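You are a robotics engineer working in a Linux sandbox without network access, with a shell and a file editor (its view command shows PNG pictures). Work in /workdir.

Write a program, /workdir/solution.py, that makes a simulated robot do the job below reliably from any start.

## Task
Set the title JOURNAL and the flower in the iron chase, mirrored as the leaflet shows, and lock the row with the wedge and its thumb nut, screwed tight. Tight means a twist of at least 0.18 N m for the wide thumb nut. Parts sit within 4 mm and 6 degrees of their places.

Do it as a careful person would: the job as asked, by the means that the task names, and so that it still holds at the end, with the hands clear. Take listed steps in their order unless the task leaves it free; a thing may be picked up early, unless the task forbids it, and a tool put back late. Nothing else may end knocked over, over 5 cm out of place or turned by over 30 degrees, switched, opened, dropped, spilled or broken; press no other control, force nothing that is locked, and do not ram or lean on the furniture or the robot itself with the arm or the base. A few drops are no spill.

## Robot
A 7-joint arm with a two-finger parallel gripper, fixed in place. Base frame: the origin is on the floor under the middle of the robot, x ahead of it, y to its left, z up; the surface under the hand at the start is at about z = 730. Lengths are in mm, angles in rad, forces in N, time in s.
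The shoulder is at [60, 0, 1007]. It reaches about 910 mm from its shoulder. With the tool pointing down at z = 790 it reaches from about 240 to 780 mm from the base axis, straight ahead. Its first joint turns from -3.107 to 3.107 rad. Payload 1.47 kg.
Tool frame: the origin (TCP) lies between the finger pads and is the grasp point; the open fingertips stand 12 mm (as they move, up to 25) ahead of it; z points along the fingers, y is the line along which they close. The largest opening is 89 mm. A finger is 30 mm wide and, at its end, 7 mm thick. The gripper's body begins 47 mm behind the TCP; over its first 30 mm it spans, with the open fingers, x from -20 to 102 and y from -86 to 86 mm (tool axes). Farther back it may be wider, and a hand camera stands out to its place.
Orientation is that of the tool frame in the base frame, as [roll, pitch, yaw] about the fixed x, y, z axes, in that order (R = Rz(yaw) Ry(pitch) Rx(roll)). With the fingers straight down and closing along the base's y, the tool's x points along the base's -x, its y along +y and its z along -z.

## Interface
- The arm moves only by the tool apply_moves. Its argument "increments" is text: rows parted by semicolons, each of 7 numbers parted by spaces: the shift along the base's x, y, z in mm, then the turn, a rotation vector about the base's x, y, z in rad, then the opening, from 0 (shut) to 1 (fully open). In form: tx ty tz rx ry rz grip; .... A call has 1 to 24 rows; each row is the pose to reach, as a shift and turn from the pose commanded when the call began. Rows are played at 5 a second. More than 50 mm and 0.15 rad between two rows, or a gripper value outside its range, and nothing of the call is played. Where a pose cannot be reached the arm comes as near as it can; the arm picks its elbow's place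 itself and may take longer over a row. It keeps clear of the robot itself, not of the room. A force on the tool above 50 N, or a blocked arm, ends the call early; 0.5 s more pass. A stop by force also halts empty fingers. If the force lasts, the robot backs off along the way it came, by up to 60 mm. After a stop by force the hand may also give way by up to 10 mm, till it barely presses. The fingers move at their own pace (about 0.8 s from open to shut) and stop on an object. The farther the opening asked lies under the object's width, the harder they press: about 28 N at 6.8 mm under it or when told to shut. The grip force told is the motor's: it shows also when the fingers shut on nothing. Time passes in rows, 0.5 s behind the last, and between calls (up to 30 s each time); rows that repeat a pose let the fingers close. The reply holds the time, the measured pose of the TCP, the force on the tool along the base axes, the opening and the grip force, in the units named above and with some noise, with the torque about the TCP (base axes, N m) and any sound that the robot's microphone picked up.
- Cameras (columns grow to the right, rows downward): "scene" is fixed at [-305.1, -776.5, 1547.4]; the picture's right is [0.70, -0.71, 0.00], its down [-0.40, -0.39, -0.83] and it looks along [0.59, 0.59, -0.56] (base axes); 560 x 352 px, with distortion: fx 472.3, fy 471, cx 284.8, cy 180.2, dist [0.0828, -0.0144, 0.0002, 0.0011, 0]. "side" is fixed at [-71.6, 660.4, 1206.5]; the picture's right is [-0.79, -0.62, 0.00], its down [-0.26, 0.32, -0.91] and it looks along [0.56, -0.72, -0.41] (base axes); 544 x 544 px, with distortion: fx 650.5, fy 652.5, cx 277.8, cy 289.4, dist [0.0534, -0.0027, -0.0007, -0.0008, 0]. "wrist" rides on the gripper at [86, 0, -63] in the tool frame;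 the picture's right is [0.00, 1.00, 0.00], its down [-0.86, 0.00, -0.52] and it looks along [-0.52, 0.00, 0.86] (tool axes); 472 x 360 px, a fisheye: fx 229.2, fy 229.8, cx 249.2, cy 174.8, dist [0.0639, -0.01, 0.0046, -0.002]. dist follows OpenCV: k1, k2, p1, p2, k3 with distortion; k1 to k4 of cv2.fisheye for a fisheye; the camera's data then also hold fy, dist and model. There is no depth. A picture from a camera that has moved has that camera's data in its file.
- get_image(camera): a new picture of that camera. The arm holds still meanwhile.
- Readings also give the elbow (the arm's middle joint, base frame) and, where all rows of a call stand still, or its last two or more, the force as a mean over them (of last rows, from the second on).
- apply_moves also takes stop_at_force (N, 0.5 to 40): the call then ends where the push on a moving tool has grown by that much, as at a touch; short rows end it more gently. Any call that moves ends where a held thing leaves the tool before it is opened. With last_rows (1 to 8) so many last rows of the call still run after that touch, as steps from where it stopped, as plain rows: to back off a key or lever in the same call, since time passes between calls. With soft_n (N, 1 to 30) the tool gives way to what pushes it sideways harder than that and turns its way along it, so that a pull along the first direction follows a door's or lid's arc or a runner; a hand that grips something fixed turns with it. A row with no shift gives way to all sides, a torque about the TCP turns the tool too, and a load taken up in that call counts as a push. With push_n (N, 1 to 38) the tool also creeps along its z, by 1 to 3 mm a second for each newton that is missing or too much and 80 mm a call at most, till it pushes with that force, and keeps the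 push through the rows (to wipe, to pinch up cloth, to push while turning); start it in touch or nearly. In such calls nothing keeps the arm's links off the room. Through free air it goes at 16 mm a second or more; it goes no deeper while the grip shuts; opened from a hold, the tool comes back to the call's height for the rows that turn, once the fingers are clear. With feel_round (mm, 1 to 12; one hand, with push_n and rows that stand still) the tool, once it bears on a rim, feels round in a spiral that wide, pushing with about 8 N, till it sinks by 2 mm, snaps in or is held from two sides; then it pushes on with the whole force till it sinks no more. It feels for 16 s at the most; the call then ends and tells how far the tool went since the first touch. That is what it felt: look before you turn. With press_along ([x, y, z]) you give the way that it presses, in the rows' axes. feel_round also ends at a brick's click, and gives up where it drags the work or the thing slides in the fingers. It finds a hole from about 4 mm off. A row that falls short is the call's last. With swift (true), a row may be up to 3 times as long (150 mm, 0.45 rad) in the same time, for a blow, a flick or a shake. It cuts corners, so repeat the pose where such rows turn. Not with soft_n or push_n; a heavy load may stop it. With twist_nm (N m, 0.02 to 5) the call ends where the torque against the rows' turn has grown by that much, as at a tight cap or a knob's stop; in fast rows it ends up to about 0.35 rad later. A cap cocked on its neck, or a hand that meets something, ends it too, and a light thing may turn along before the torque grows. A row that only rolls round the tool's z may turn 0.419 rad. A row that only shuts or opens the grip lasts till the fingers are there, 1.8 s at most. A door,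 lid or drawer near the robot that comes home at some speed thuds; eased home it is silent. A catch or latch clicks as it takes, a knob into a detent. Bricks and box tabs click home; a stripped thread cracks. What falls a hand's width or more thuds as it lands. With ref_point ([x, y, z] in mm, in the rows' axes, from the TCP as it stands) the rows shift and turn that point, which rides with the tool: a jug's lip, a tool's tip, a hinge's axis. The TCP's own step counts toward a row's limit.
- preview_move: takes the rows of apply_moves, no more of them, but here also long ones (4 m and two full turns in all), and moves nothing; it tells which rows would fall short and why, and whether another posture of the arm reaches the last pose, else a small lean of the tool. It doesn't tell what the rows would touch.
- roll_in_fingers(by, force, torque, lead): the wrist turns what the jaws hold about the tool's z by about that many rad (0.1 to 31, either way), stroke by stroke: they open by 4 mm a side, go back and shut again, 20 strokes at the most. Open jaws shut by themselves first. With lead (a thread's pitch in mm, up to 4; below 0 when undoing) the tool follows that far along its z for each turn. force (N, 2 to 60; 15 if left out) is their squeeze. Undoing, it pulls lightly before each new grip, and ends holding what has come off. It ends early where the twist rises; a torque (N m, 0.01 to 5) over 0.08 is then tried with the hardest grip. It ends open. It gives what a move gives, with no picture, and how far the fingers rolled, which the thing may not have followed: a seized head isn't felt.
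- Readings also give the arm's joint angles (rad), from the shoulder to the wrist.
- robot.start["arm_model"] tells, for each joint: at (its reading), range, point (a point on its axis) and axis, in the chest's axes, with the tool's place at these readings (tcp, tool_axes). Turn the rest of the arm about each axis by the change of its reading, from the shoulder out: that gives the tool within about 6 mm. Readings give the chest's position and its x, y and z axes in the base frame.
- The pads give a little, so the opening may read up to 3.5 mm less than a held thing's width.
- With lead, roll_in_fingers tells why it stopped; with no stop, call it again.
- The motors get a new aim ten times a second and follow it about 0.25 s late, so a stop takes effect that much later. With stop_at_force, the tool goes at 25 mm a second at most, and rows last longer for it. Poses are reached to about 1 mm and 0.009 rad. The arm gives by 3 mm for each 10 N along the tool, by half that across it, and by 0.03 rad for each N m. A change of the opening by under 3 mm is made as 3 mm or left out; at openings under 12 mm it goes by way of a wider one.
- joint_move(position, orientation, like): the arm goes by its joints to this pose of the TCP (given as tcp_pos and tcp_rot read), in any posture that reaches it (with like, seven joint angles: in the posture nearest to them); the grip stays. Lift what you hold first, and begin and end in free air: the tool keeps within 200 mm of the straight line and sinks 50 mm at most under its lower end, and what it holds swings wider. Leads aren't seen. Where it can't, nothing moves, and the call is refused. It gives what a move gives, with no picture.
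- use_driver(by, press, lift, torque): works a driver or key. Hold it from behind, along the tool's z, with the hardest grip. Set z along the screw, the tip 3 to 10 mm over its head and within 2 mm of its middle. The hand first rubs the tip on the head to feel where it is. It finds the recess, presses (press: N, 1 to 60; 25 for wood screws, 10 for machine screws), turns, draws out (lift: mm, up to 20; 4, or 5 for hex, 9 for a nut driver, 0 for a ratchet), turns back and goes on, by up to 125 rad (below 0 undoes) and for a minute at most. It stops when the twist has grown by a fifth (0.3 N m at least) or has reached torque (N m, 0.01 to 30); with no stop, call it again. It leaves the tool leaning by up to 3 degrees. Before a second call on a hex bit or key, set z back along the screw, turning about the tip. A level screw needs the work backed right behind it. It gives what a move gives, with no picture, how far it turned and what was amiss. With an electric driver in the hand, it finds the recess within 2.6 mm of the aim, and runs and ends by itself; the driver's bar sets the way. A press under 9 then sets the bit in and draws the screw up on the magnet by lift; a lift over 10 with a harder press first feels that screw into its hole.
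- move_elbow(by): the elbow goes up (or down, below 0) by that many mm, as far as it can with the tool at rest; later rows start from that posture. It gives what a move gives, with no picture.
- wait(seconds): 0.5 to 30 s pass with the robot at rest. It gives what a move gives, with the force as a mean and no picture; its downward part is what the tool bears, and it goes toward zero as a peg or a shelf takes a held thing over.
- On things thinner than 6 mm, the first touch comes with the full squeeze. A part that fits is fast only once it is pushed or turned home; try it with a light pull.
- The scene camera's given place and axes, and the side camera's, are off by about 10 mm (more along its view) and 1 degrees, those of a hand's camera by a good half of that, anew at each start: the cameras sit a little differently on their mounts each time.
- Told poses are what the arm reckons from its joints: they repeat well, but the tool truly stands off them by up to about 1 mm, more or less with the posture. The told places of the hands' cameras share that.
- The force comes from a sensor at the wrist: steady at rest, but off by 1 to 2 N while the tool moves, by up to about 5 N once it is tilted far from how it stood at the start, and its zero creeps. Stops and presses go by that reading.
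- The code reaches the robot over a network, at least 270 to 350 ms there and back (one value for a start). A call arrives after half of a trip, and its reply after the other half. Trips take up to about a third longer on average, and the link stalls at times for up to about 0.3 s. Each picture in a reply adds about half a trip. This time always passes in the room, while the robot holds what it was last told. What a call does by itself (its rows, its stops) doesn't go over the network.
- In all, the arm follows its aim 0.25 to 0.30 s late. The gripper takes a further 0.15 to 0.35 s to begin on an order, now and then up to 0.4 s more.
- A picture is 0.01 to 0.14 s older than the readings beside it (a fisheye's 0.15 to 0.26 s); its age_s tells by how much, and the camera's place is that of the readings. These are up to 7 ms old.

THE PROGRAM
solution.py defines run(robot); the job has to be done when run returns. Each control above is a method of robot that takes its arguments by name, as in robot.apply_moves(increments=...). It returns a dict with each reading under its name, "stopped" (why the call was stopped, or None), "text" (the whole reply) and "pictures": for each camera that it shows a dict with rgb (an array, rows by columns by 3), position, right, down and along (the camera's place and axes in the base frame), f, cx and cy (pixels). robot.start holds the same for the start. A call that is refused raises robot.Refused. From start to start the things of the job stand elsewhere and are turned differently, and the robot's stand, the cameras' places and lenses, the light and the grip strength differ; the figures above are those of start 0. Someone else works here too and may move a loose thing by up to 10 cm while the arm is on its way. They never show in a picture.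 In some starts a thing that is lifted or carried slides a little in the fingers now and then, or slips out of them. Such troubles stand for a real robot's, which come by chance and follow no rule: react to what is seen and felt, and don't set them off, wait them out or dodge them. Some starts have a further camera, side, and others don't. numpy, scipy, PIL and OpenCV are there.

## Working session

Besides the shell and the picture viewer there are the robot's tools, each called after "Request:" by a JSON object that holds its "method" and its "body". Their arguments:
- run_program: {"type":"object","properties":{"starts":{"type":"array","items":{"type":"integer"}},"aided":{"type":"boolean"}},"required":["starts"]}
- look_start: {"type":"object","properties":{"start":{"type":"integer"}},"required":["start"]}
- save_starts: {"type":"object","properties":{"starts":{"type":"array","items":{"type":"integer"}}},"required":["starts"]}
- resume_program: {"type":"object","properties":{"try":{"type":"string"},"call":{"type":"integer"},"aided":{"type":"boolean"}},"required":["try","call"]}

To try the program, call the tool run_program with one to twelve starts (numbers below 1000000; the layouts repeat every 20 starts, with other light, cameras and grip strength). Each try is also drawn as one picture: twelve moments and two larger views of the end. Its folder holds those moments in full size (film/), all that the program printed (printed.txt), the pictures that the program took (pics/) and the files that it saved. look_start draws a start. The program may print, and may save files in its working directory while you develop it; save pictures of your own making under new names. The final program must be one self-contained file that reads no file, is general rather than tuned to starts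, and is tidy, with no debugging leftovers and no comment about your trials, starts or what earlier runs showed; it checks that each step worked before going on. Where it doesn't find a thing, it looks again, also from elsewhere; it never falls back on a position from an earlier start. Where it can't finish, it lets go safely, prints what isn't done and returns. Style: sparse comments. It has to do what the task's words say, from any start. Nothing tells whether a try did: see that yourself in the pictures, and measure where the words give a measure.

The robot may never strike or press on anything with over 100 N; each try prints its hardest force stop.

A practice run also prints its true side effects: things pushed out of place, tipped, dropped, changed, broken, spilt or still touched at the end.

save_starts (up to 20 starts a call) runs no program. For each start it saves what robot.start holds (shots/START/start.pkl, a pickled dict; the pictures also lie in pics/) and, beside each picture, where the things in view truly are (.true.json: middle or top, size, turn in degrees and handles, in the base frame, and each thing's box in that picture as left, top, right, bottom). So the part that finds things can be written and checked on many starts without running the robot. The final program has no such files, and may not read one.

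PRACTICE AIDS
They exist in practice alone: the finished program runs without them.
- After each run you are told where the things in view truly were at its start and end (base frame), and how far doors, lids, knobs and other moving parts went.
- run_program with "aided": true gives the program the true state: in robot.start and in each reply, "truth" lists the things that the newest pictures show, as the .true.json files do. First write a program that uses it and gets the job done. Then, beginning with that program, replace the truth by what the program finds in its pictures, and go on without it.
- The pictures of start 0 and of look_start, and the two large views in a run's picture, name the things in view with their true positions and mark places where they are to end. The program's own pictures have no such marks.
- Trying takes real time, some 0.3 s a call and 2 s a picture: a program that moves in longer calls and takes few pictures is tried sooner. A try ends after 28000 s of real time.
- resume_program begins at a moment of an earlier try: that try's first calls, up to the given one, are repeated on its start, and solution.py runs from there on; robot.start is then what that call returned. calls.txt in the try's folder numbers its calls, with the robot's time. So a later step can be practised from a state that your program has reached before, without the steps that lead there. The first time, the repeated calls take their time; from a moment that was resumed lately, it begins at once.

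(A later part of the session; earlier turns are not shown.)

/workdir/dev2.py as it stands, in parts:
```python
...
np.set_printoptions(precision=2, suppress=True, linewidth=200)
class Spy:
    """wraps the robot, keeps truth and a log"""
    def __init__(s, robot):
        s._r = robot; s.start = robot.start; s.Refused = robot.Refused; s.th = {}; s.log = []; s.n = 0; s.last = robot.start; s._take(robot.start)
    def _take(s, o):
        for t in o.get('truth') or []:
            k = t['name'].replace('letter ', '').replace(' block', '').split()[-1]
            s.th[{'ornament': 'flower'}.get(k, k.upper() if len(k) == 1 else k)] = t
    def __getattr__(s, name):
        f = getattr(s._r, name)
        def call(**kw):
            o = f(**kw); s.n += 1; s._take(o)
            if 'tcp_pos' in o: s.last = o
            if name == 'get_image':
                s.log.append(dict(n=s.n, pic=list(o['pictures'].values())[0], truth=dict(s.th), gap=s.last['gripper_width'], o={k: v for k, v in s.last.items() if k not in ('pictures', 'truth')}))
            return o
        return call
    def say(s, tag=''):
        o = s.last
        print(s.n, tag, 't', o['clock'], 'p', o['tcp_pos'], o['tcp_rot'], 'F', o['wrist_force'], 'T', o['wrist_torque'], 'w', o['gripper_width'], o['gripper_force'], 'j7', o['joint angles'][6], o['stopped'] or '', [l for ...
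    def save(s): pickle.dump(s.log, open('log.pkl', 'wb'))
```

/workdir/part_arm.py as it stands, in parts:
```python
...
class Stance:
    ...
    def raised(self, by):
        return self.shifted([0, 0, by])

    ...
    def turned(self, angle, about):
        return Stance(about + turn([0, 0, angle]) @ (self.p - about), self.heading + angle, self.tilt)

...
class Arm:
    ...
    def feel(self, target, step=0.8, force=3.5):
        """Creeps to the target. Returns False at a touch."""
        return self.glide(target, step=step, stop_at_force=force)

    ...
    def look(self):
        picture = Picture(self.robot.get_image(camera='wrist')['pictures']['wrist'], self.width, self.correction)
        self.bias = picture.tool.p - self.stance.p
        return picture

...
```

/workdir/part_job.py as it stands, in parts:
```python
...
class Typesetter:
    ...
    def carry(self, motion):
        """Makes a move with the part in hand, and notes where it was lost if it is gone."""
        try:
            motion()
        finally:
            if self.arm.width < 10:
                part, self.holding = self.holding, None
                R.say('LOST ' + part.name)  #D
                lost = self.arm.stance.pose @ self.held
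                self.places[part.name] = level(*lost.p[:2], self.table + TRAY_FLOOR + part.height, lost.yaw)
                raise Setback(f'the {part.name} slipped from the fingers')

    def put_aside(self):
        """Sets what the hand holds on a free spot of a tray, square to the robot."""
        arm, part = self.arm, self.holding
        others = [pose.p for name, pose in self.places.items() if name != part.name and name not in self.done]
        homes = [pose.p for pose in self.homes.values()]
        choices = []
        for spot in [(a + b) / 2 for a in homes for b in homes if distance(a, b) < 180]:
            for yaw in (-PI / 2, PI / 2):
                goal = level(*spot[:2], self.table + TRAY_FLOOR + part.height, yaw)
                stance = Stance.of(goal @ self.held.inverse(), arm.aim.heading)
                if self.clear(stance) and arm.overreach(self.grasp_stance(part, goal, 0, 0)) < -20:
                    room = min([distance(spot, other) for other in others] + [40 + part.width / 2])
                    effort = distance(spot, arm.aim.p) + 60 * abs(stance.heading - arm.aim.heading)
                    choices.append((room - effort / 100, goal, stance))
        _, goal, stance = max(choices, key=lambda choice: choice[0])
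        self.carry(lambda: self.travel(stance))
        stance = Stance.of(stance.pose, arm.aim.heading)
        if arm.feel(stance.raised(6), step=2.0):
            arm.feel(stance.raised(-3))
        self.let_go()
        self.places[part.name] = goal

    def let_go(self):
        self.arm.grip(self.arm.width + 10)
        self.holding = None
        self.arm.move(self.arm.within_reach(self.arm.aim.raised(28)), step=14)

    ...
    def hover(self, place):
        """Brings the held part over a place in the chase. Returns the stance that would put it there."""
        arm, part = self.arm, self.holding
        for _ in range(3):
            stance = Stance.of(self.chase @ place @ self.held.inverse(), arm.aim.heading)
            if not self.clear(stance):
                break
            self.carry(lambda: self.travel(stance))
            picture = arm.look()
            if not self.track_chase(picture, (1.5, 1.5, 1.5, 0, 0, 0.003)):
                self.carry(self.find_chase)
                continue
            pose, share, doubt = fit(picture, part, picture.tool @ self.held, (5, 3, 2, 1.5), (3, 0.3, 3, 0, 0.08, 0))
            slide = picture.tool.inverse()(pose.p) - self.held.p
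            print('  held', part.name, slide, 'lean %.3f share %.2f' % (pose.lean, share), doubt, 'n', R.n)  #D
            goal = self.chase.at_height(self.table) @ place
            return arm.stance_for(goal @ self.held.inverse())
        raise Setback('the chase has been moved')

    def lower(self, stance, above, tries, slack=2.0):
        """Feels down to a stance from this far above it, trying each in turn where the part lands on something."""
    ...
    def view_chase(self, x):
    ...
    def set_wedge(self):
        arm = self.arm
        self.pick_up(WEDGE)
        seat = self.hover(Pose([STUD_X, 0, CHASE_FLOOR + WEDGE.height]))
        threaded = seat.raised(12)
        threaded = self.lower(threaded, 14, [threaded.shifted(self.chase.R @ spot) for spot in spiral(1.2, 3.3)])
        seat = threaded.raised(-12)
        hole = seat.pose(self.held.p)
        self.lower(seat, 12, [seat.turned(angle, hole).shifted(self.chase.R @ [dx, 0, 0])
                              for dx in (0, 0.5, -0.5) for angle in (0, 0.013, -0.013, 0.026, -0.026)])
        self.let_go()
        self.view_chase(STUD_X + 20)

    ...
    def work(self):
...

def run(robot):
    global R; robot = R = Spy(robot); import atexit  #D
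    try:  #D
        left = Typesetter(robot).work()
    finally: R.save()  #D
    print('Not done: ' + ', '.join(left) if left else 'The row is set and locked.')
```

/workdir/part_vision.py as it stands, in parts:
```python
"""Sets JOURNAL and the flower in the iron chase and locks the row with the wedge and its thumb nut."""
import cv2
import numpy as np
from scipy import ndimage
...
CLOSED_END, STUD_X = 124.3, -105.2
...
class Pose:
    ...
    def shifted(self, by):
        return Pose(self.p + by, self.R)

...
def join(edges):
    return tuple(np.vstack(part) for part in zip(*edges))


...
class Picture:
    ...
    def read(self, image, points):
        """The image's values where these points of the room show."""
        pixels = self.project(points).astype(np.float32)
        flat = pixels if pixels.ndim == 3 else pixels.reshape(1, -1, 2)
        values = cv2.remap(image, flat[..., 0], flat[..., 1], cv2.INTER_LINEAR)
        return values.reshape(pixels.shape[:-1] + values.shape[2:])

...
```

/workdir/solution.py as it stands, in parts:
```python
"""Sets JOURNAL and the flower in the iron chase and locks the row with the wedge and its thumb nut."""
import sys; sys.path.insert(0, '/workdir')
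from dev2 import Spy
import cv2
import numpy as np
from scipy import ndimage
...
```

```bash
cd /workdir && cat > build.py <<'EOF'
import sys,re
final=len(sys.argv)>1
out=''
for f in ('part_vision.py','part_arm.py','part_job.py'):
    t=open(f).read(); t=re.sub(r'^from part_\w+ import \*\n','',t); out+=t
if final: out=''.join(l for l in out.splitlines(True) if not l.rstrip().endswith('#D'))
else:
    out=''.join(l.replace('print(','dprint(') if l.rstrip().endswith('#D') else l.replace('print(','bprint(') for l in out.splitlines(True))
    out=out.replace('import cv2\n',"import sys; sys.path.insert(0, '/workdir')\nfrom dev2 import Spy, dprint, bprint\nimport cv2\n",1)
    out=out.replace('def run(robot):','def run_(robot):')+'''

def run(robot):
    global R
    R = Spy(robot)
    try: run_(R)
    finally: R.save()
'''
open('solution.py','w').write(out); compile(out,'solution.py','exec'); print(len(out.splitlines()),'lines')
EOF
python3 - <<'EOF'
s=open('/workdir/dev2.py').read()
s=s.replace("class Spy:","""def dprint(*a):
    with open('trace.txt', 'a') as f: print(*a, file=f)
def bprint(*a):
    print(*a); dprint(*a)
class Spy:""")
s=s.replace("        print(s.n, tag,","        dprint(s.n, tag,")
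s=s.replace("            if 'tcp_pos' in o: s.last = o\n","""            if 'tcp_pos' in o:
                s.last = o
                extra = [l for l in o['text'].split('\\n') if 'sound' in l or 'heard' in l or 'left the' in l or 'slip' in l]
                if extra: s.say('NOTE')
                with open('all.txt', 'a') as f: print(s.n, name, {k: v for k, v in kw.items() if k != 'increments'}, o['clock'], o['tcp_pos'], o['tcp_rot'], 'F', o['wrist_force'], 'T', o['wrist_torque'], 'w', o['gripper_width'], o['gripper_force'], o['joint angles'], o['stopped'] or '', file=f)
""")
s=s.replace("    def save(s):","""    def rel(s, k, ref='chase'):
        t, c = s.th.get(k), s.th.get(ref)
        if not t or not c: return None
        a = np.radians(c['yaw']); d = np.array(t['centre']) - c['centre']
        return np.array([d[0] * np.cos(a) + d[1] * np.sin(a), -d[0] * np.sin(a) + d[1] * np.cos(a), t['centre'][2], t['yaw'] - c['yaw'], t['tilt']])
    def save(s):""")
open('/workdir/dev2.py','w').write(s)
s=open('/workdir/part_job.py').read()
s=s.replace("""    global R; robot = R = Spy(robot); import atexit  #D
    try:  #D
        left = Typesetter(robot).work()
    finally: R.save()  #D
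""","""    left = Typesetter(robot).work()
""")
old=s[s.index("        seat = threaded.raised(-12)"):s.index("        self.let_go()\n        self.view_chase(STUD_X + 20)")]
new='''        ahead = self.chase.R[:, 0]
        level_ = arm.aim
        self.carry(lambda: arm.feel(level_.shifted(3 * ahead), step=0.3, force=2.5))
        R.say('stud')  #D
        forward = (arm.stance.p - threaded.p) @ ahead - 0.8
        print('  forward %.2f' % forward)  #D
        seat = threaded.shifted(forward * ahead).raised(-12)
        hole = seat.pose(self.held.p)
        self.lower(seat, 12, [seat.turned(angle, hole).shifted(dx * ahead)
                              for dx in (0, 0.5) for angle in (0, 0.013, -0.013, 0.026, -0.026)])
'''
s=s.replace(old,new)
s=s.replace("R.say('LOST ' + part.name)  #D","R.say('LOST ' + part.name); self.arm.look(); print(R.th.get(part.name))  #D")
s=s.replace("'n', R.n)  #D","'perp %.2f' % (slide @ [0.69, 0, 0.73]), 'n', R.n, R.th.get(part.name, {}).get('tilt'))  #D")
open('/workdir/part_job.py','w').write(s)
EOF
python3 build.py
```

```text
1133 lines
```

Request:
{"method": "run_program", "body": {"starts": [0,3,4,6], "aided": true}}

```text
start 0: the program crashed; ended at 0 s after 0 calls; force stops 0; side effects: none; picture: runs/017_start0/film.png
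truly, at the start (base frame, mm): iron type chase middle [438.0, -97.0, 744.0], turned -19.0 degrees; letter j block middle [466.0, -383.0, 746.0], turned -91.0 degrees; letter o block middle [499.0, 226.0, 746.0], turned -89.0 degrees; letter u block middle [335.0, -258.0, 746.0], turned -92.0 degrees; letter r block middle [489.0, 342.0, 746.0], turned -87.0 degrees; letter n block middle [474.0, -267.0, 746.0], turned -90.0 degrees; letter a block middle [405.0, -262.0, 746.0], turned -91.0 degrees; letter l block middle [419.0, 336.0, 746.0], turned -89.0 degrees; flower ornament block middle [429.0, 220.0, 746.0], turned -83.0 degrees; dark wooden wedge middle [353.0, 289.0, 740.0], turned -85.0 degrees; wide thumb nut middle [328.0, -356.0, 739.0], turned -94.0 degrees; green type tray middle [424.0, 278.0, 734.0], turned -85.0 degrees; letter e block middle [494.0, 284.0, 746.0], turned -87.0 degrees
truly, at the end (base frame, mm): iron type chase middle [438.0, -97.0, 744.0], turned -19.0 degrees; letter j block middle [466.0, -383.0, 746.0], turned -91.0 degrees; letter o block middle [499.0, 226.0, 746.0], turned -89.0 degrees; letter u block middle [335.0, -258.0, 746.0], turned -92.0 degrees; letter r block middle [489.0, 342.0, 746.0], turned -87.0 degrees; letter n block middle [474.0, -267.0, 746.0], turned -90.0 degrees; letter a block middle [405.0, -262.0, 746.0], turned -91.0 degrees; letter l block middle [419.0, 336.0, 746.0], turned -89.0 degrees; flower ornament block middle [429.0, 220.0, 746.0], turned -83.0 degrees; dark wooden wedge middle [353.0, 289.0, 740.0], turned -85.0 degrees; wide thumb nut middle [328.0, -356.0, 739.0], turned -94.0 degrees; green type tray middle [424.0, 278.0, 734.0], turned -85.0 degrees; letter e block middle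 [494.0, 284.0, 746.0], turned -87.0 degrees
Traceback (most recent call last):
  File "solution.py", line 1132, in run
    try: run_(R)
         ~~~~^^^
  File "solution.py", line 1125, in run_
    left = Typesetter(robot).work()
  File "solution.py", line 1116, in work
    if not self.attempt(name, step):
           ~~~~~~~~~~~~^^^^^^^^^^^^
  File "solution.py", line 1103, in attempt
    step()
    ~~~~^^
  File "solution.py", line 708, in survey
    pictures = self.overview()
  File "solution.py", line 698, in overview
    arm.move(arm.aim, Stance([min(arm.aim.p[0], 430), arm.aim.p[1], self.table + 350], arm.aim.heading))
    ~~~~~~~~^^^^^^^^^^^^^^^^^^^^^^^^^^^^^^^^^^^^^^^^^^^^^^^^^^^^^^^^^^^^^^^^^^^^^^^^^^^^^^^^^^^^^^^^^^^^
  File "solution.py", line 585, in move
    if not self.glide(*targets, step=step) and (self.stopped or not self.glide(targets[-1], step=step)):
           ~~~~~~~~~~^^^^^^^^^^^^^^^^^^^^^
  File "solution.py", line 581, in glide
    return all(self.play(path[k:k + 24], **options) or (not self.stopped and k + 24 < len(path))
  File "solution.py", line 581, in <genexpr>
    return all(self.play(path[k:k + 24], **options) or (not self.stopped and k + 24 < len(path))
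               ~~~~~~~~~^^^^^^^^^^^^^^^^^^^^^^^^^^^
  File "solution.py", line 561, in play
    self.read(self.robot.apply_moves(increments=';'.join(rows), **options))
              ~~~~~~~~~~~~~~~~~~~~~~^^^^^^^^^^^^^^^^^^^^^^^^^^^^^^^^^^^^^^
  File "/workdir/dev2.py", line 18, in call
    o = f(**kw); s.n += 1; s._take(o)
        ^
UnboundLocalError: cannot access local variable 'f' where it is not associated with a value

start 3: the program crashed; ended at 0 s after 0 calls; force stops 0; side effects: none; picture: runs/017_start3/film.png
truly, at the start (base frame, mm): iron type chase middle [488.0, 27.0, 744.0], turned 80.0 degrees; letter j block middle [524.0, -326.0, 746.0], turned -99.0 degrees; letter o block middle [493.0, 284.0, 746.0], turned -112.0 degrees; letter u block middle [410.0, -185.0, 746.0], turned -100.0 degrees; letter r block middle [528.0, 394.0, 746.0], turned -110.0 degrees; letter n block middle [548.0, -213.0, 746.0], turned -98.0 degrees; letter a block middle [479.0, -199.0, 746.0], turned -99.0 degrees; letter l block middle [462.0, 416.0, 746.0], turned -112.0 degrees; flower ornament block middle [426.0, 306.0, 746.0], turned -106.0 degrees; dark wooden wedge middle [383.0, 399.0, 740.0], turned -108.0 degrees; wide thumb nut middle [391.0, -281.0, 739.0], turned -102.0 degrees; red type tray middle [467.0, -255.0, 734.0], turned -102.0 degrees; letter t block middle [536.0, -269.0, 746.0], turned -98.0 degrees; letter k block middle [456.0, -312.0, 746.0], turned -99.0 degrees; typesetting leaflet middle [727.0, 106.0, 863.0], turned -85.0 degrees
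truly, at the end (base frame, mm): iron type chase middle [488.0, 27.0, 744.0], turned 80.0 degrees; letter j block middle [524.0, -326.0, 746.0], turned -99.0 degrees; letter o block middle [493.0, 284.0, 746.0], turned -112.0 degrees; letter u block middle [410.0, -185.0, 746.0], turned -100.0 degrees; letter r block middle [528.0, 394.0, 746.0], turned -110.0 degrees; letter n block middle [548.0, -213.0, 746.0], turned -98.0 degrees; letter a block middle [479.0, -199.0, 746.0], turned -99.0 degrees; letter l block middle [462.0, 416.0, 746.0], turned -112.0 degrees; flower ornament block middle [426.0, 306.0, 746.0], turned -106.0 degrees; dark wooden wedge middle [383.0, 399.0, 740.0], turned -108.0 degrees; wide thumb nut middle [391.0, -281.0, 739.0], turned -102.0 degrees; red type tray middle [467.0, -255.0, 734.0], turned -102.0 degrees; letter t block middle [536.0, -269.0, 746.0], turned -98.0 degrees; letter k block middle [456.0, -312.0, 746.0], turned -99.0 degrees; typesetting leaflet middle [727.0, 106.0, 863.0], turned -85.0 degrees
Traceback (most recent call last):
  File "solution.py", line 1132, in run
    try: run_(R)
         ~~~~^^^
  File "solution.py", line 1125, in run_
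    left = Typesetter(robot).work()
  File "solution.py", line 1116, in work
    if not self.attempt(name, step):
           ~~~~~~~~~~~~^^^^^^^^^^^^
  File "solution.py", line 1103, in attempt
    step()
    ~~~~^^
  File "solution.py", line 708, in survey
    pictures = self.overview()
  File "solution.py", line 698, in overview
    arm.move(arm.aim, Stance([min(arm.aim.p[0], 430), arm.aim.p[1], self.table + 350], arm.aim.heading))
    ~~~~~~~~^^^^^^^^^^^^^^^^^^^^^^^^^^^^^^^^^^^^^^^^^^^^^^^^^^^^^^^^^^^^^^^^^^^^^^^^^^^^^^^^^^^^^^^^^^^^
  File "solution.py", line 585, in move
    if not self.glide(*targets, step=step) and (self.stopped or not self.glide(targets[-1], step=step)):
           ~~~~~~~~~~^^^^^^^^^^^^^^^^^^^^^
  File "solution.py", line 581, in glide
    return all(self.play(path[k:k + 24], **options) or (not self.stopped and k + 24 < len(path))
  File "solution.py", line 581, in <genexpr>
    return all(self.play(path[k:k + 24], **options) or (not self.stopped and k + 24 < len(path))
               ~~~~~~~~~^^^^^^^^^^^^^^^^^^^^^^^^^^^
  File "solution.py", line 561, in play
    self.read(self.robot.apply_moves(increments=';'.join(rows), **options))
              ~~~~~~~~~~~~~~~~~~~~~~^^^^^^^^^^^^^^^^^^^^^^^^^^^^^^^^^^^^^^
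  File "/workdir/dev2.py", line 18, in call
    o = f(**kw); s.n += 1; s._take(o)
        ^
UnboundLocalError: cannot access local variable 'f' where it is not associated with a value

start 4: the program crashed; ended at 0 s after 0 calls; force stops 0; side effects: none; picture: runs/017_start4/film.png
truly, at the start (base frame, mm): iron type chase middle [594.0, -52.0, 744.0], turned 95.0 degrees; letter j block middle [573.0, -428.0, 746.0], turned -86.0 degrees; letter o block middle [626.0, 165.0, 746.0], turned -91.0 degrees; letter u block middle [431.0, -316.0, 746.0], turned -87.0 degrees; letter r block middle [621.0, 281.0, 746.0], turned -89.0 degrees; letter n block middle [571.0, -312.0, 746.0], turned -85.0 degrees; letter a block middle [501.0, -314.0, 746.0], turned -86.0 degrees; letter l block middle [551.0, 278.0, 746.0], turned -91.0 degrees; flower ornament block middle [557.0, 162.0, 746.0], turned -85.0 degrees; dark wooden wedge middle [483.0, 233.0, 740.0], turned -87.0 degrees; wide thumb nut middle [433.0, -414.0, 739.0], turned -89.0 degrees; red type tray middle [502.0, -372.0, 734.0], turned -89.0 degrees; letter t block middle [572.0, -370.0, 746.0], turned -85.0 degrees; letter k block middle [503.0, -430.0, 746.0], turned -86.0 degrees; typesetting leaflet middle [812.0, -154.0, 863.0], turned -94.0 degrees
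truly, at the end (base frame, mm): iron type chase middle [594.0, -52.0, 744.0], turned 95.0 degrees; letter j block middle [573.0, -428.0, 746.0], turned -86.0 degrees; letter o block middle [626.0, 165.0, 746.0], turned -91.0 degrees; letter u block middle [431.0, -316.0, 746.0], turned -87.0 degrees; letter r block middle [621.0, 281.0, 746.0], turned -89.0 degrees; letter n block middle [571.0, -312.0, 746.0], turned -85.0 degrees; letter a block middle [501.0, -314.0, 746.0], turned -86.0 degrees; letter l block middle [551.0, 278.0, 746.0], turned -91.0 degrees; flower ornament block middle [557.0, 162.0, 746.0], turned -85.0 degrees; dark wooden wedge middle [483.0, 233.0, 740.0], turned -87.0 degrees; wide thumb nut middle [433.0, -414.0, 739.0], turned -89.0 degrees; red type tray middle [502.0, -372.0, 734.0], turned -89.0 degrees; letter t block middle [572.0, -370.0, 746.0], turned -85.0 degrees; letter k block middle [503.0, -430.0, 746.0], turned -86.0 degrees; typesetting leaflet middle [812.0, -154.0, 863.0], turned -94.0 degrees
Traceback (most recent call last):
  File "solution.py", line 1132, in run
    try: run_(R)
         ~~~~^^^
  File "solution.py", line 1125, in run_
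    left = Typesetter(robot).work()
  File "solution.py", line 1116, in work
    if not self.attempt(name, step):
           ~~~~~~~~~~~~^^^^^^^^^^^^
  File "solution.py", line 1103, in attempt
    step()
    ~~~~^^
  File "solution.py", line 708, in survey
    pictures = self.overview()
  File "solution.py", line 698, in overview
    arm.move(arm.aim, Stance([min(arm.aim.p[0], 430), arm.aim.p[1], self.table + 350], arm.aim.heading))
    ~~~~~~~~^^^^^^^^^^^^^^^^^^^^^^^^^^^^^^^^^^^^^^^^^^^^^^^^^^^^^^^^^^^^^^^^^^^^^^^^^^^^^^^^^^^^^^^^^^^^
  File "solution.py", line 585, in move
    if not self.glide(*targets, step=step) and (self.stopped or not self.glide(targets[-1], step=step)):
           ~~~~~~~~~~^^^^^^^^^^^^^^^^^^^^^
  File "solution.py", line 581, in glide
    return all(self.play(path[k:k + 24], **options) or (not self.stopped and k + 24 < len(path))
  File "solution.py", line 581, in <genexpr>
    return all(self.play(path[k:k + 24], **options) or (not self.stopped and k + 24 < len(path))
               ~~~~~~~~~^^^^^^^^^^^^^^^^^^^^^^^^^^^
  File "solution.py", line 561, in play
    self.read(self.robot.apply_moves(increments=';'.join(rows), **options))
              ~~~~~~~~~~~~~~~~~~~~~~^^^^^^^^^^^^^^^^^^^^^^^^^^^^^^^^^^^^^^
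  File "/workdir/dev2.py", line 18, in call
    o = f(**kw); s.n += 1; s._take(o)
        ^
UnboundLocalError: cannot access local variable 'f' where it is not associated with a value

start 6: the program crashed; ended at 0 s after 0 calls; force stops 0; side effects: none; picture: runs/017_start6/film.png
truly, at the start (base frame, mm): iron type chase middle [423.0, -12.0, 744.0], turned 89.0 degrees; letter j block middle [467.0, -398.0, 746.0], turned -88.0 degrees; letter o block middle [413.0, 243.0, 746.0], turned -102.0 degrees; letter u block middle [329.0, -280.0, 746.0], turned -89.0 degrees; letter r block middle [428.0, 358.0, 746.0], turned -100.0 degrees; letter n block middle [469.0, -282.0, 746.0], turned -87.0 degrees; letter a block middle [399.0, -281.0, 746.0], turned -88.0 degrees; letter l block middle [359.0, 367.0, 746.0], turned -102.0 degrees; flower ornament block middle [343.0, 253.0, 746.0], turned -96.0 degrees; dark wooden wedge middle [284.0, 336.0, 740.0], turned -98.0 degrees; wide thumb nut middle [327.0, -378.0, 739.0], turned -91.0 degrees; letter k block middle [397.0, -397.0, 746.0], turned -88.0 degrees; letter t block middle [468.0, -340.0, 746.0], turned -87.0 degrees; red type tray middle [398.0, -339.0, 734.0], turned -91.0 degrees; folded blue t-shirt middle [365.0, -585.0, 761.0], turned -89.0 degrees; folded blue t-shirt middle [375.0, -581.0, 740.0], turned -91.0 degrees
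truly, at the end (base frame, mm): iron type chase middle [423.0, -12.0, 744.0], turned 89.0 degrees; letter j block middle [467.0, -398.0, 746.0], turned -88.0 degrees; letter o block middle [413.0, 243.0, 746.0], turned -102.0 degrees; letter u block middle [329.0, -280.0, 746.0], turned -89.0 degrees; letter r block middle [428.0, 358.0, 746.0], turned -100.0 degrees; letter n block middle [469.0, -282.0, 746.0], turned -87.0 degrees; letter a block middle [399.0, -281.0, 746.0], turned -88.0 degrees; letter l block middle [359.0, 367.0, 746.0], turned -102.0 degrees; flower ornament block middle [343.0, 253.0, 746.0], turned -96.0 degrees; dark wooden wedge middle [284.0, 336.0, 740.0], turned -98.0 degrees; wide thumb nut middle [327.0, -378.0, 739.0], turned -91.0 degrees; letter k block middle [397.0, -397.0, 746.0], turned -88.0 degrees; letter t block middle [468.0, -340.0, 746.0], turned -87.0 degrees; red type tray middle [398.0, -339.0, 734.0], turned -91.0 degrees; folded blue t-shirt middle [365.0, -585.0, 761.0], turned -89.0 degrees; folded blue t-shirt middle [375.0, -581.0, 740.0], turned -91.0 degrees
Traceback (most recent call last):
  File "solution.py", line 1132, in run
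    try: run_(R)
         ~~~~^^^
  File "solution.py", line 1125, in run_
    left = Typesetter(robot).work()
  File "solution.py", line 1116, in work
    if not self.attempt(name, step):
           ~~~~~~~~~~~~^^^^^^^^^^^^
  File "solution.py", line 1103, in attempt
    step()
    ~~~~^^
  File "solution.py", line 708, in survey
    pictures = self.overview()
  File "solution.py", line 698, in overview
    arm.move(arm.aim, Stance([min(arm.aim.p[0], 430), arm.aim.p[1], self.table + 350], arm.aim.heading))
    ~~~~~~~~^^^^^^^^^^^^^^^^^^^^^^^^^^^^^^^^^^^^^^^^^^^^^^^^^^^^^^^^^^^^^^^^^^^^^^^^^^^^^^^^^^^^^^^^^^^^
  File "solution.py", line 585, in move
    if not self.glide(*targets, step=step) and (self.stopped or not self.glide(targets[-1], step=step)):
           ~~~~~~~~~~^^^^^^^^^^^^^^^^^^^^^
  File "solution.py", line 581, in glide
    return all(self.play(path[k:k + 24], **options) or (not self.stopped and k + 24 < len(path))
  File "solution.py", line 581, in <genexpr>
    return all(self.play(path[k:k + 24], **options) or (not self.stopped and k + 24 < len(path))
               ~~~~~~~~~^^^^^^^^^^^^^^^^^^^^^^^^^^^
  File "solution.py", line 561, in play
    self.read(self.robot.apply_moves(increments=';'.join(rows), **options))
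              ~~~~~~~~~~~~~~~~~~~~~~^^^^^^^^^^^^^^^^^^^^^^^^^^^^^^^^^^^^^^
  File "/workdir/dev2.py", line 18, in call
    o = f(**kw); s.n += 1; s._take(o)
        ^
UnboundLocalError: cannot access local variable 'f' where it is not associated with a value
```

```bash
cd /workdir; ls runs | tail -5
```

```text
016_start10
017_start0
017_start3
017_start4
017_start6
```

```bash
cd /workdir && sed -i "s/with open('all.txt', 'a') as f: print(\(.*\), file=f)/with open('all.txt', 'a') as out: print(\1, file=out)/" dev2.py && grep -n "all.txt" dev2.py | cut -c1-120 && python3 - <<'EOF'
import sys; sys.path.insert(0,'/workdir')
import os; os.chdir('/tmp')
from dev2 import Spy
class Rb:
    start={}; Refused=Exception
    def apply_moves(s,**k): return {'tcp_pos':[0,0,0],'text':'a\nsound: x','clock':1,'tcp_rot':[0,0,0],'wrist_force':[0],'wrist_torque':[0],'gripper_width':1,'gripper_force':1,'joint angles':[0]*7,'stopped':None}
Spy(Rb()).apply_moves(increments='1'); print(open('all.txt').read(), open('trace.txt').read())
EOF
python3 build.py
```

```text
23:                with open('all.txt', 'a') as out: print(s.n, name, {k: v for k, v in kw.items() if k != 'increments'}
1 apply_moves {} 1 [0, 0, 0] [0, 0, 0] F [0] T [0] w 1 1 [0, 0, 0, 0, 0, 0, 0] 
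 1 NOTE t 1 p [0, 0, 0] [0, 0, 0] F [0] T [0] w 1 1 j7 0  ['a', 'sound: x']

1133 lines
```

Request:
{"method": "run_program", "body": {"starts": [0,3,4,6], "aided": true}}

```text
start 0: the program ran to its end; ended at 955 s after 340 calls; force stops 0; side effects: none; picture: runs/018_start0/film.png
truly, at the start (base frame, mm): iron type chase middle [438.0, -97.0, 744.0], turned -19.0 degrees; letter j block middle [466.0, -383.0, 746.0], turned -91.0 degrees; letter o block middle [499.0, 226.0, 746.0], turned -89.0 degrees; letter u block middle [335.0, -258.0, 746.0], turned -92.0 degrees; letter r block middle [489.0, 342.0, 746.0], turned -87.0 degrees; letter n block middle [474.0, -267.0, 746.0], turned -90.0 degrees; letter a block middle [405.0, -262.0, 746.0], turned -91.0 degrees; letter l block middle [419.0, 336.0, 746.0], turned -89.0 degrees; flower ornament block middle [429.0, 220.0, 746.0], turned -83.0 degrees; dark wooden wedge middle [353.0, 289.0, 740.0], turned -85.0 degrees; wide thumb nut middle [328.0, -356.0, 739.0], turned -94.0 degrees; green type tray middle [424.0, 278.0, 734.0], turned -85.0 degrees; letter e block middle [494.0, 284.0, 746.0], turned -87.0 degrees
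truly, at the end (base frame, mm): iron type chase middle [438.0, -98.0, 744.0], turned -18.0 degrees; letter j block middle [548.0, -134.0, 752.0], turned -18.0 degrees; letter o block middle [528.0, -127.0, 752.0], turned -18.0 degrees; letter u block middle [506.0, -120.0, 752.0], turned -18.0 degrees; letter r block middle [485.0, -113.0, 752.0], turned -18.0 degrees; letter n block middle [462.0, -106.0, 752.0], turned -18.0 degrees; letter a block middle [438.0, -98.0, 752.0], turned -18.0 degrees; letter l block middle [416.0, -91.0, 752.0], turned -18.0 degrees; flower ornament block middle [394.0, -83.0, 752.0], turned -18.0 degrees; dark wooden wedge middle [349.0, -69.0, 746.0], turned -17.0 degrees; wide thumb nut middle [338.0, -65.0, 757.0], turned 60.0 degrees; red type tray middle [401.0, -320.0, 734.0], turned -94.0 degrees; letter t block middle [470.0, -325.0, 746.0], turned -90.0 degrees; letter k block middle [397.0, -378.0, 746.0], turned -91.0 degrees; typesetting leaflet middle [712.0, -32.0, 863.0], turned -88.0 degrees; green type tray middle [424.0, 278.0, 734.0], turned -85.0 degrees
wedge: the wedge does not go down
The row is set and locked.

start 3: the program ran to its end; ended at 1060 s after 402 calls; force stops 0; side effects: none; picture: runs/018_start3/film.png
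truly, at the start (base frame, mm): iron type chase middle [488.0, 27.0, 744.0], turned 80.0 degrees; letter j block middle [524.0, -326.0, 746.0], turned -99.0 degrees; letter o block middle [493.0, 284.0, 746.0], turned -112.0 degrees; letter u block middle [410.0, -185.0, 746.0], turned -100.0 degrees; letter r block middle [528.0, 394.0, 746.0], turned -110.0 degrees; letter n block middle [548.0, -213.0, 746.0], turned -98.0 degrees; letter a block middle [479.0, -199.0, 746.0], turned -99.0 degrees; letter l block middle [462.0, 416.0, 746.0], turned -112.0 degrees; flower ornament block middle [426.0, 306.0, 746.0], turned -106.0 degrees; dark wooden wedge middle [383.0, 399.0, 740.0], turned -108.0 degrees; wide thumb nut middle [391.0, -281.0, 739.0], turned -102.0 degrees; red type tray middle [467.0, -255.0, 734.0], turned -102.0 degrees; letter t block middle [536.0, -269.0, 746.0], turned -98.0 degrees; letter k block middle [456.0, -312.0, 746.0], turned -99.0 degrees; typesetting leaflet middle [727.0, 106.0, 863.0], turned -85.0 degrees
truly, at the end (base frame, mm): iron type chase middle [483.0, 25.0, 744.0], turned 80.0 degrees; letter j block middle [504.0, 139.0, 752.0], turned 80.0 degrees; letter o block middle [500.0, 119.0, 752.0], turned 80.0 degrees; letter u block middle [496.0, 96.0, 752.0], turned 80.0 degrees; letter r block middle [491.0, 74.0, 752.0], turned 80.0 degrees; letter n block middle [488.0, 51.0, 752.0], turned 80.0 degrees; letter a block middle [483.0, 25.0, 752.0], turned 80.0 degrees; letter l block middle [479.0, 3.0, 752.0], turned 80.0 degrees; flower ornament block middle [475.0, -21.0, 752.0], turned 80.0 degrees; dark wooden wedge middle [466.0, -67.0, 746.0], turned 80.0 degrees; wide thumb nut middle [464.0,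 -78.0, 757.0], turned 127.0 degrees; red type tray middle [467.0, -255.0, 734.0], turned -102.0 degrees; letter t block middle [536.0, -269.0, 746.0], turned -98.0 degrees; typesetting leaflet middle [727.0, 106.0, 863.0], turned -85.0 degrees; letter k block middle [456.0, -312.0, 746.0], turned -99.0 degrees; letter e block middle [511.0, 339.0, 746.0], turned -110.0 degrees
  return _methods._mean(a, axis=axis, dtype=dtype,
  ret = um.true_divide(
L: the L does not stand in its place
L: the chase is not to be found
flower: the fingers found no room behind the flower
The row is set and locked.

start 4: the program ran to its end; ended at 638 s after 286 calls; force stops 0; side effects: none; picture: runs/018_start4/film.png
truly, at the start (base frame, mm): iron type chase middle [594.0, -52.0, 744.0], turned 95.0 degrees; letter j block middle [573.0, -428.0, 746.0], turned -86.0 degrees; letter o block middle [626.0, 165.0, 746.0], turned -91.0 degrees; letter u block middle [431.0, -316.0, 746.0], turned -87.0 degrees; letter r block middle [621.0, 281.0, 746.0], turned -89.0 degrees; letter n block middle [571.0, -312.0, 746.0], turned -85.0 degrees; letter a block middle [501.0, -314.0, 746.0], turned -86.0 degrees; letter l block middle [551.0, 278.0, 746.0], turned -91.0 degrees; flower ornament block middle [557.0, 162.0, 746.0], turned -85.0 degrees; dark wooden wedge middle [483.0, 233.0, 740.0], turned -87.0 degrees; wide thumb nut middle [433.0, -414.0, 739.0], turned -89.0 degrees; red type tray middle [502.0, -372.0, 734.0], turned -89.0 degrees; letter t block middle [572.0, -370.0, 746.0], turned -85.0 degrees; letter k block middle [503.0, -430.0, 746.0], turned -86.0 degrees; typesetting leaflet middle [812.0, -154.0, 863.0], turned -94.0 degrees
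truly, at the end (base frame, mm): iron type chase middle [594.0, -52.0, 744.0], turned 95.0 degrees; letter j block middle [586.0, 64.0, 752.0], turned 95.0 degrees; letter o block middle [587.0, 43.0, 752.0], turned 95.0 degrees; letter u block middle [589.0, 20.0, 752.0], turned 95.0 degrees; letter r block middle [591.0, -4.0, 752.0], turned 93.0 degrees; letter n block middle [593.0, -36.0, 752.0], turned 94.0 degrees; letter a block middle [501.0, -314.0, 746.0], turned -86.0 degrees; letter l block middle [551.0, 278.0, 746.0], turned -91.0 degrees; flower ornament block middle [557.0, 162.0, 746.0], turned -85.0 degrees; dark wooden wedge middle [483.0, 233.0, 740.0], turned -87.0 degrees; wide thumb nut middle [433.0, -414.0, 739.0], turned -89.0 degrees; letter e block middle [624.0, 223.0, 746.0], turned -89.0 degrees; green type tray middle [554.0, 220.0, 734.0], turned -87.0 degrees; typesetting leaflet middle [812.0, -154.0, 863.0], turned -94.0 degrees; letter t block middle [572.0, -370.0, 746.0], turned -85.0 degrees; red type tray middle [502.0, -372.0, 734.0], turned -89.0 degrees
N: the N does not stand in its place
N: the N does not stand in its place
N: the N does not stand in its place
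N: the N does not stand in its place
Not done: N, A, L, flower, wedge, nut

start 6: the program ran to its end; ended at 887 s after 316 calls; force stops 0; side effects: none; picture: runs/018_start6/film.png
truly, at the start (base frame, mm): iron type chase middle [423.0, -12.0, 744.0], turned 89.0 degrees; letter j block middle [467.0, -398.0, 746.0], turned -88.0 degrees; letter o block middle [413.0, 243.0, 746.0], turned -102.0 degrees; letter u block middle [329.0, -280.0, 746.0], turned -89.0 degrees; letter r block middle [428.0, 358.0, 746.0], turned -100.0 degrees; letter n block middle [469.0, -282.0, 746.0], turned -87.0 degrees; letter a block middle [399.0, -281.0, 746.0], turned -88.0 degrees; letter l block middle [359.0, 367.0, 746.0], turned -102.0 degrees; flower ornament block middle [343.0, 253.0, 746.0], turned -96.0 degrees; dark wooden wedge middle [284.0, 336.0, 740.0], turned -98.0 degrees; wide thumb nut middle [327.0, -378.0, 739.0], turned -91.0 degrees; letter k block middle [397.0, -397.0, 746.0], turned -88.0 degrees; letter t block middle [468.0, -340.0, 746.0], turned -87.0 degrees; red type tray middle [398.0, -339.0, 734.0], turned -91.0 degrees; folded blue t-shirt middle [365.0, -585.0, 761.0], turned -89.0 degrees; folded blue t-shirt middle [375.0, -581.0, 740.0], turned -91.0 degrees
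truly, at the end (base frame, mm): iron type chase middle [422.0, -13.0, 744.0], turned 89.0 degrees; letter j block middle [424.0, 103.0, 752.0], turned 89.0 degrees; letter o block middle [424.0, 82.0, 752.0], turned 89.0 degrees; letter u block middle [424.0, 59.0, 752.0], turned 89.0 degrees; letter r block middle [423.0, 36.0, 752.0], turned 89.0 degrees; letter n block middle [423.0, 13.0, 752.0], turned 89.0 degrees; letter a block middle [422.0, -13.0, 752.0], turned 89.0 degrees; letter l block middle [422.0, -36.0, 752.0], turned 89.0 degrees; flower ornament block middle [422.0, -59.0, 752.0], turned 89.0 degrees; dark wooden wedge middle [421.0, -106.0, 746.0], turned 89.0 degrees; wide thumb nut middle [420.0, -118.0, 757.0], turned 133.0 degrees; typesetting leaflet middle [650.0, -68.0, 863.0], turned -88.0 degrees; letter t block middle [468.0, -340.0, 746.0], turned -87.0 degrees; red type tray middle [398.0, -339.0, 734.0], turned -91.0 degrees; letter k block middle [397.0, -397.0, 746.0], turned -88.0 degrees; letter e block middle [421.0, 300.0, 746.0], turned -100.0 degrees
  return _methods._mean(a, axis=axis, dtype=dtype,
  ret = um.true_divide(
The row is set and locked.
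```

```bash
cd /workdir; ls runs | tail -4
```

```text
018_start0
018_start3
018_start4
018_start6
```

```bash
cd /workdir; grep -v "gripped\|^  seen" runs/018_start4/trace.txt | cut -c1-200 | head -60
```

```text
stock {'T': (array([ 574., -376.]), -84), 'O': (array([627., 157.]), -90), 'N': (array([ 572., -316.]), -85), 'J': (array([ 575., -436.]), -86), 'flower': (array([554., 154.]), -85), 'U': (array([ 427
cal 39 [-2.01 -6.23  5.03 -0.09  0.5   0.11] 755.56 0.18
cal 39 [-1.95 -6.05  4.85 -0.02  0.47  0.08] 755.58 0.16
cal 39 [-1.94 -6.04  4.85 -0.02  0.47  0.08] 755.59 0.16
stock {'T': (array([ 570., -371.]), -84), 'O': (array([626., 165.]), -91), 'N': (array([ 569., -313.]), -85), 'J': (array([ 573., -429.]), -87), 'flower': (array([556., 162.]), -86), 'U': (array([ 430
chase 0.73 [(np.float64(1.3), 1.0, array([593.6 , -52.03, 728.33]), np.float64(94.4)), (np.float64(0.75), 0.54, array([593.5 , -51.59, 728.84]), np.float64(-85.6))]
  track [-0.12  0.33  0.33] 0.0003 1.00 [0.3  0.08 0.35] 0.0011
  track [0.   0.12 0.11] 0.0005 1.00 [1.5  0.1  0.21] 0.0016
  held J [ 1.35  0.06 -0.85] lean 0.095 share 0.51 [2.1  0.27 1.75 0.   0.04 0.  ] perp 0.31 n 49 1
  lower 0 left -0.3 [-0.3 -0.2  0.3]
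  pushed J True short 2.5
  track [ 0.59 -0.26 -0.01] 0.0000 1.00 [0.37 0.22 0.34] 0.0027
  row J [-8.49  0.19  0.  ] 0.005
  pushed J False short 3.4
  track [-0.07  0.22  0.17] -0.0002 1.00 [0.33 0.23 0.34] 0.0027
  row J [-0.14  0.27  0.  ] 0.005
  track [ 0.   -0.05 -0.12] 0.0001 1.00 [1.5  0.08 0.21] 0.0016
  held O [-0.29  0.13  0.02] lean 0.040 share 0.82 [1.26 0.13 1.05 0.   0.02 0.  ] perp -0.19 n 78 0
  lower 0 left 0.1 [ 0.1 -0.2  0.5]
  pushed O False short 2.9
  track [ 0.06 -0.02  0.09] 0.0001 1.00 [0.39 0.16 0.31] 0.0022
  row O [ 0.14 -0.18  0.  ] 0.007
  track [ 0.    0.08 -0.15] 0.0001 1.00 [1.5  0.06 0.21] 0.0016
  held U [1.02 0.33 1.98] lean 0.013 share 0.83 [1.82 0.2  1.56 0.   0.02 0.  ] perp 2.15 n 101 0
  lower 0 left 3.1 [ 0.3 -0.2  0.8]
  pushed U False short 2.9
  track [-0.63 -0.05  0.19] -0.0004 1.00 [0.44 0.12 0.3 ] 0.0018
  row U [0.29 0.32 0.  ] 0.002
  track [ 0.   -0.15 -0.18] 0.0005 0.99 [1.5  0.07 0.21] 0.0016
  held R [ 0.02  0.09 -0.54] lean 0.010 share 0.94 [1.44 0.13 1.19 0.   0.02 0.  ] perp -0.38 n 124 0
  lower 0 left 0.1 [ 0.1 -0.4  0.1]
  pushed R True short 1.5
  track [ 0.47 -0.01  0.18] -0.0003 1.00 [0.51 0.09 0.29] 0.0015
  row R [ 0.41 -0.32  0.  ] -0.002
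  track [ 0.    0.16 -0.29] 0.0004 0.98 [1.5  0.09 0.22] 0.0016
  held N [ 1.51 -0.15 -0.82] lean 0.005 share 0.69 [1.84 0.21 1.55 0.   0.02 0.  ] perp 0.45 n 147 1
  lower 0 left 0.3 [ 0.1 -0.3  0.4]
  pushed N True short 1.5
  track [-0.31 -0.14  0.16] -0.0005 1.00 [0.58 0.07 0.28] 0.0013
  row N [-13.2    0.21   0.  ] 0.005
  pushed N True short 2.2
  track [ 0.08 -0.01 -0.14] 0.0001 1.00 [0.61 0.07 0.27] 0.0013
  row N [-5.31 -0.03  0.  ] -0.030
  pushed N True short 1.9
  track [-0.22  0.1   0.11] -0.0001 1.00 [0.58 0.07 0.27] 0.0013
  row N [-7.26 -0.2   0.  ] 0.010
N: the N does not stand in its place
170 SETBACK t 396.4 p [588.0, 9.1, 844.2] [3.141, -0.002, -1.492] F [0.2, -0.1, -0.3] T [0.01, 0.06, -0.01] w 70.0 0.1 j7 1.396  
  track [ 0.   -0.08 -0.08] 0.0002 0.98 [1.5  0.09 0.22] 0.0016
  held N [ 2.43 -0.02 -1.86] lean 0.009 share 0.62 [1.79 0.21 1.49 0.   0.02 0.  ] perp 0.32 n 181 0
  lower 0 left -0.4 [0.4 0.  0.2]
  pushed N True short 1.3
  track [0.27 0.18 0.04] -0.0002 1.00 [0.58 0.07 0.28] 0.0013
  row N [-7.92 -0.22  0.  ] -0.003
  pushed N True short 2.1
  track [ 0.09 -0.06 -0.05] -0.0002 1.00 [0.58 0.07 0.28] 0.0013
  row N [-8.95  0.11  0.  ] 0.002
  pushed N True short 1.9
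  track [-0.25 -0.06  0.14] 0.0003 1.00 [0.59 0.07 0.28] 0.0013
  row N [-5.5  -0.15  0.  ] -0.001
```

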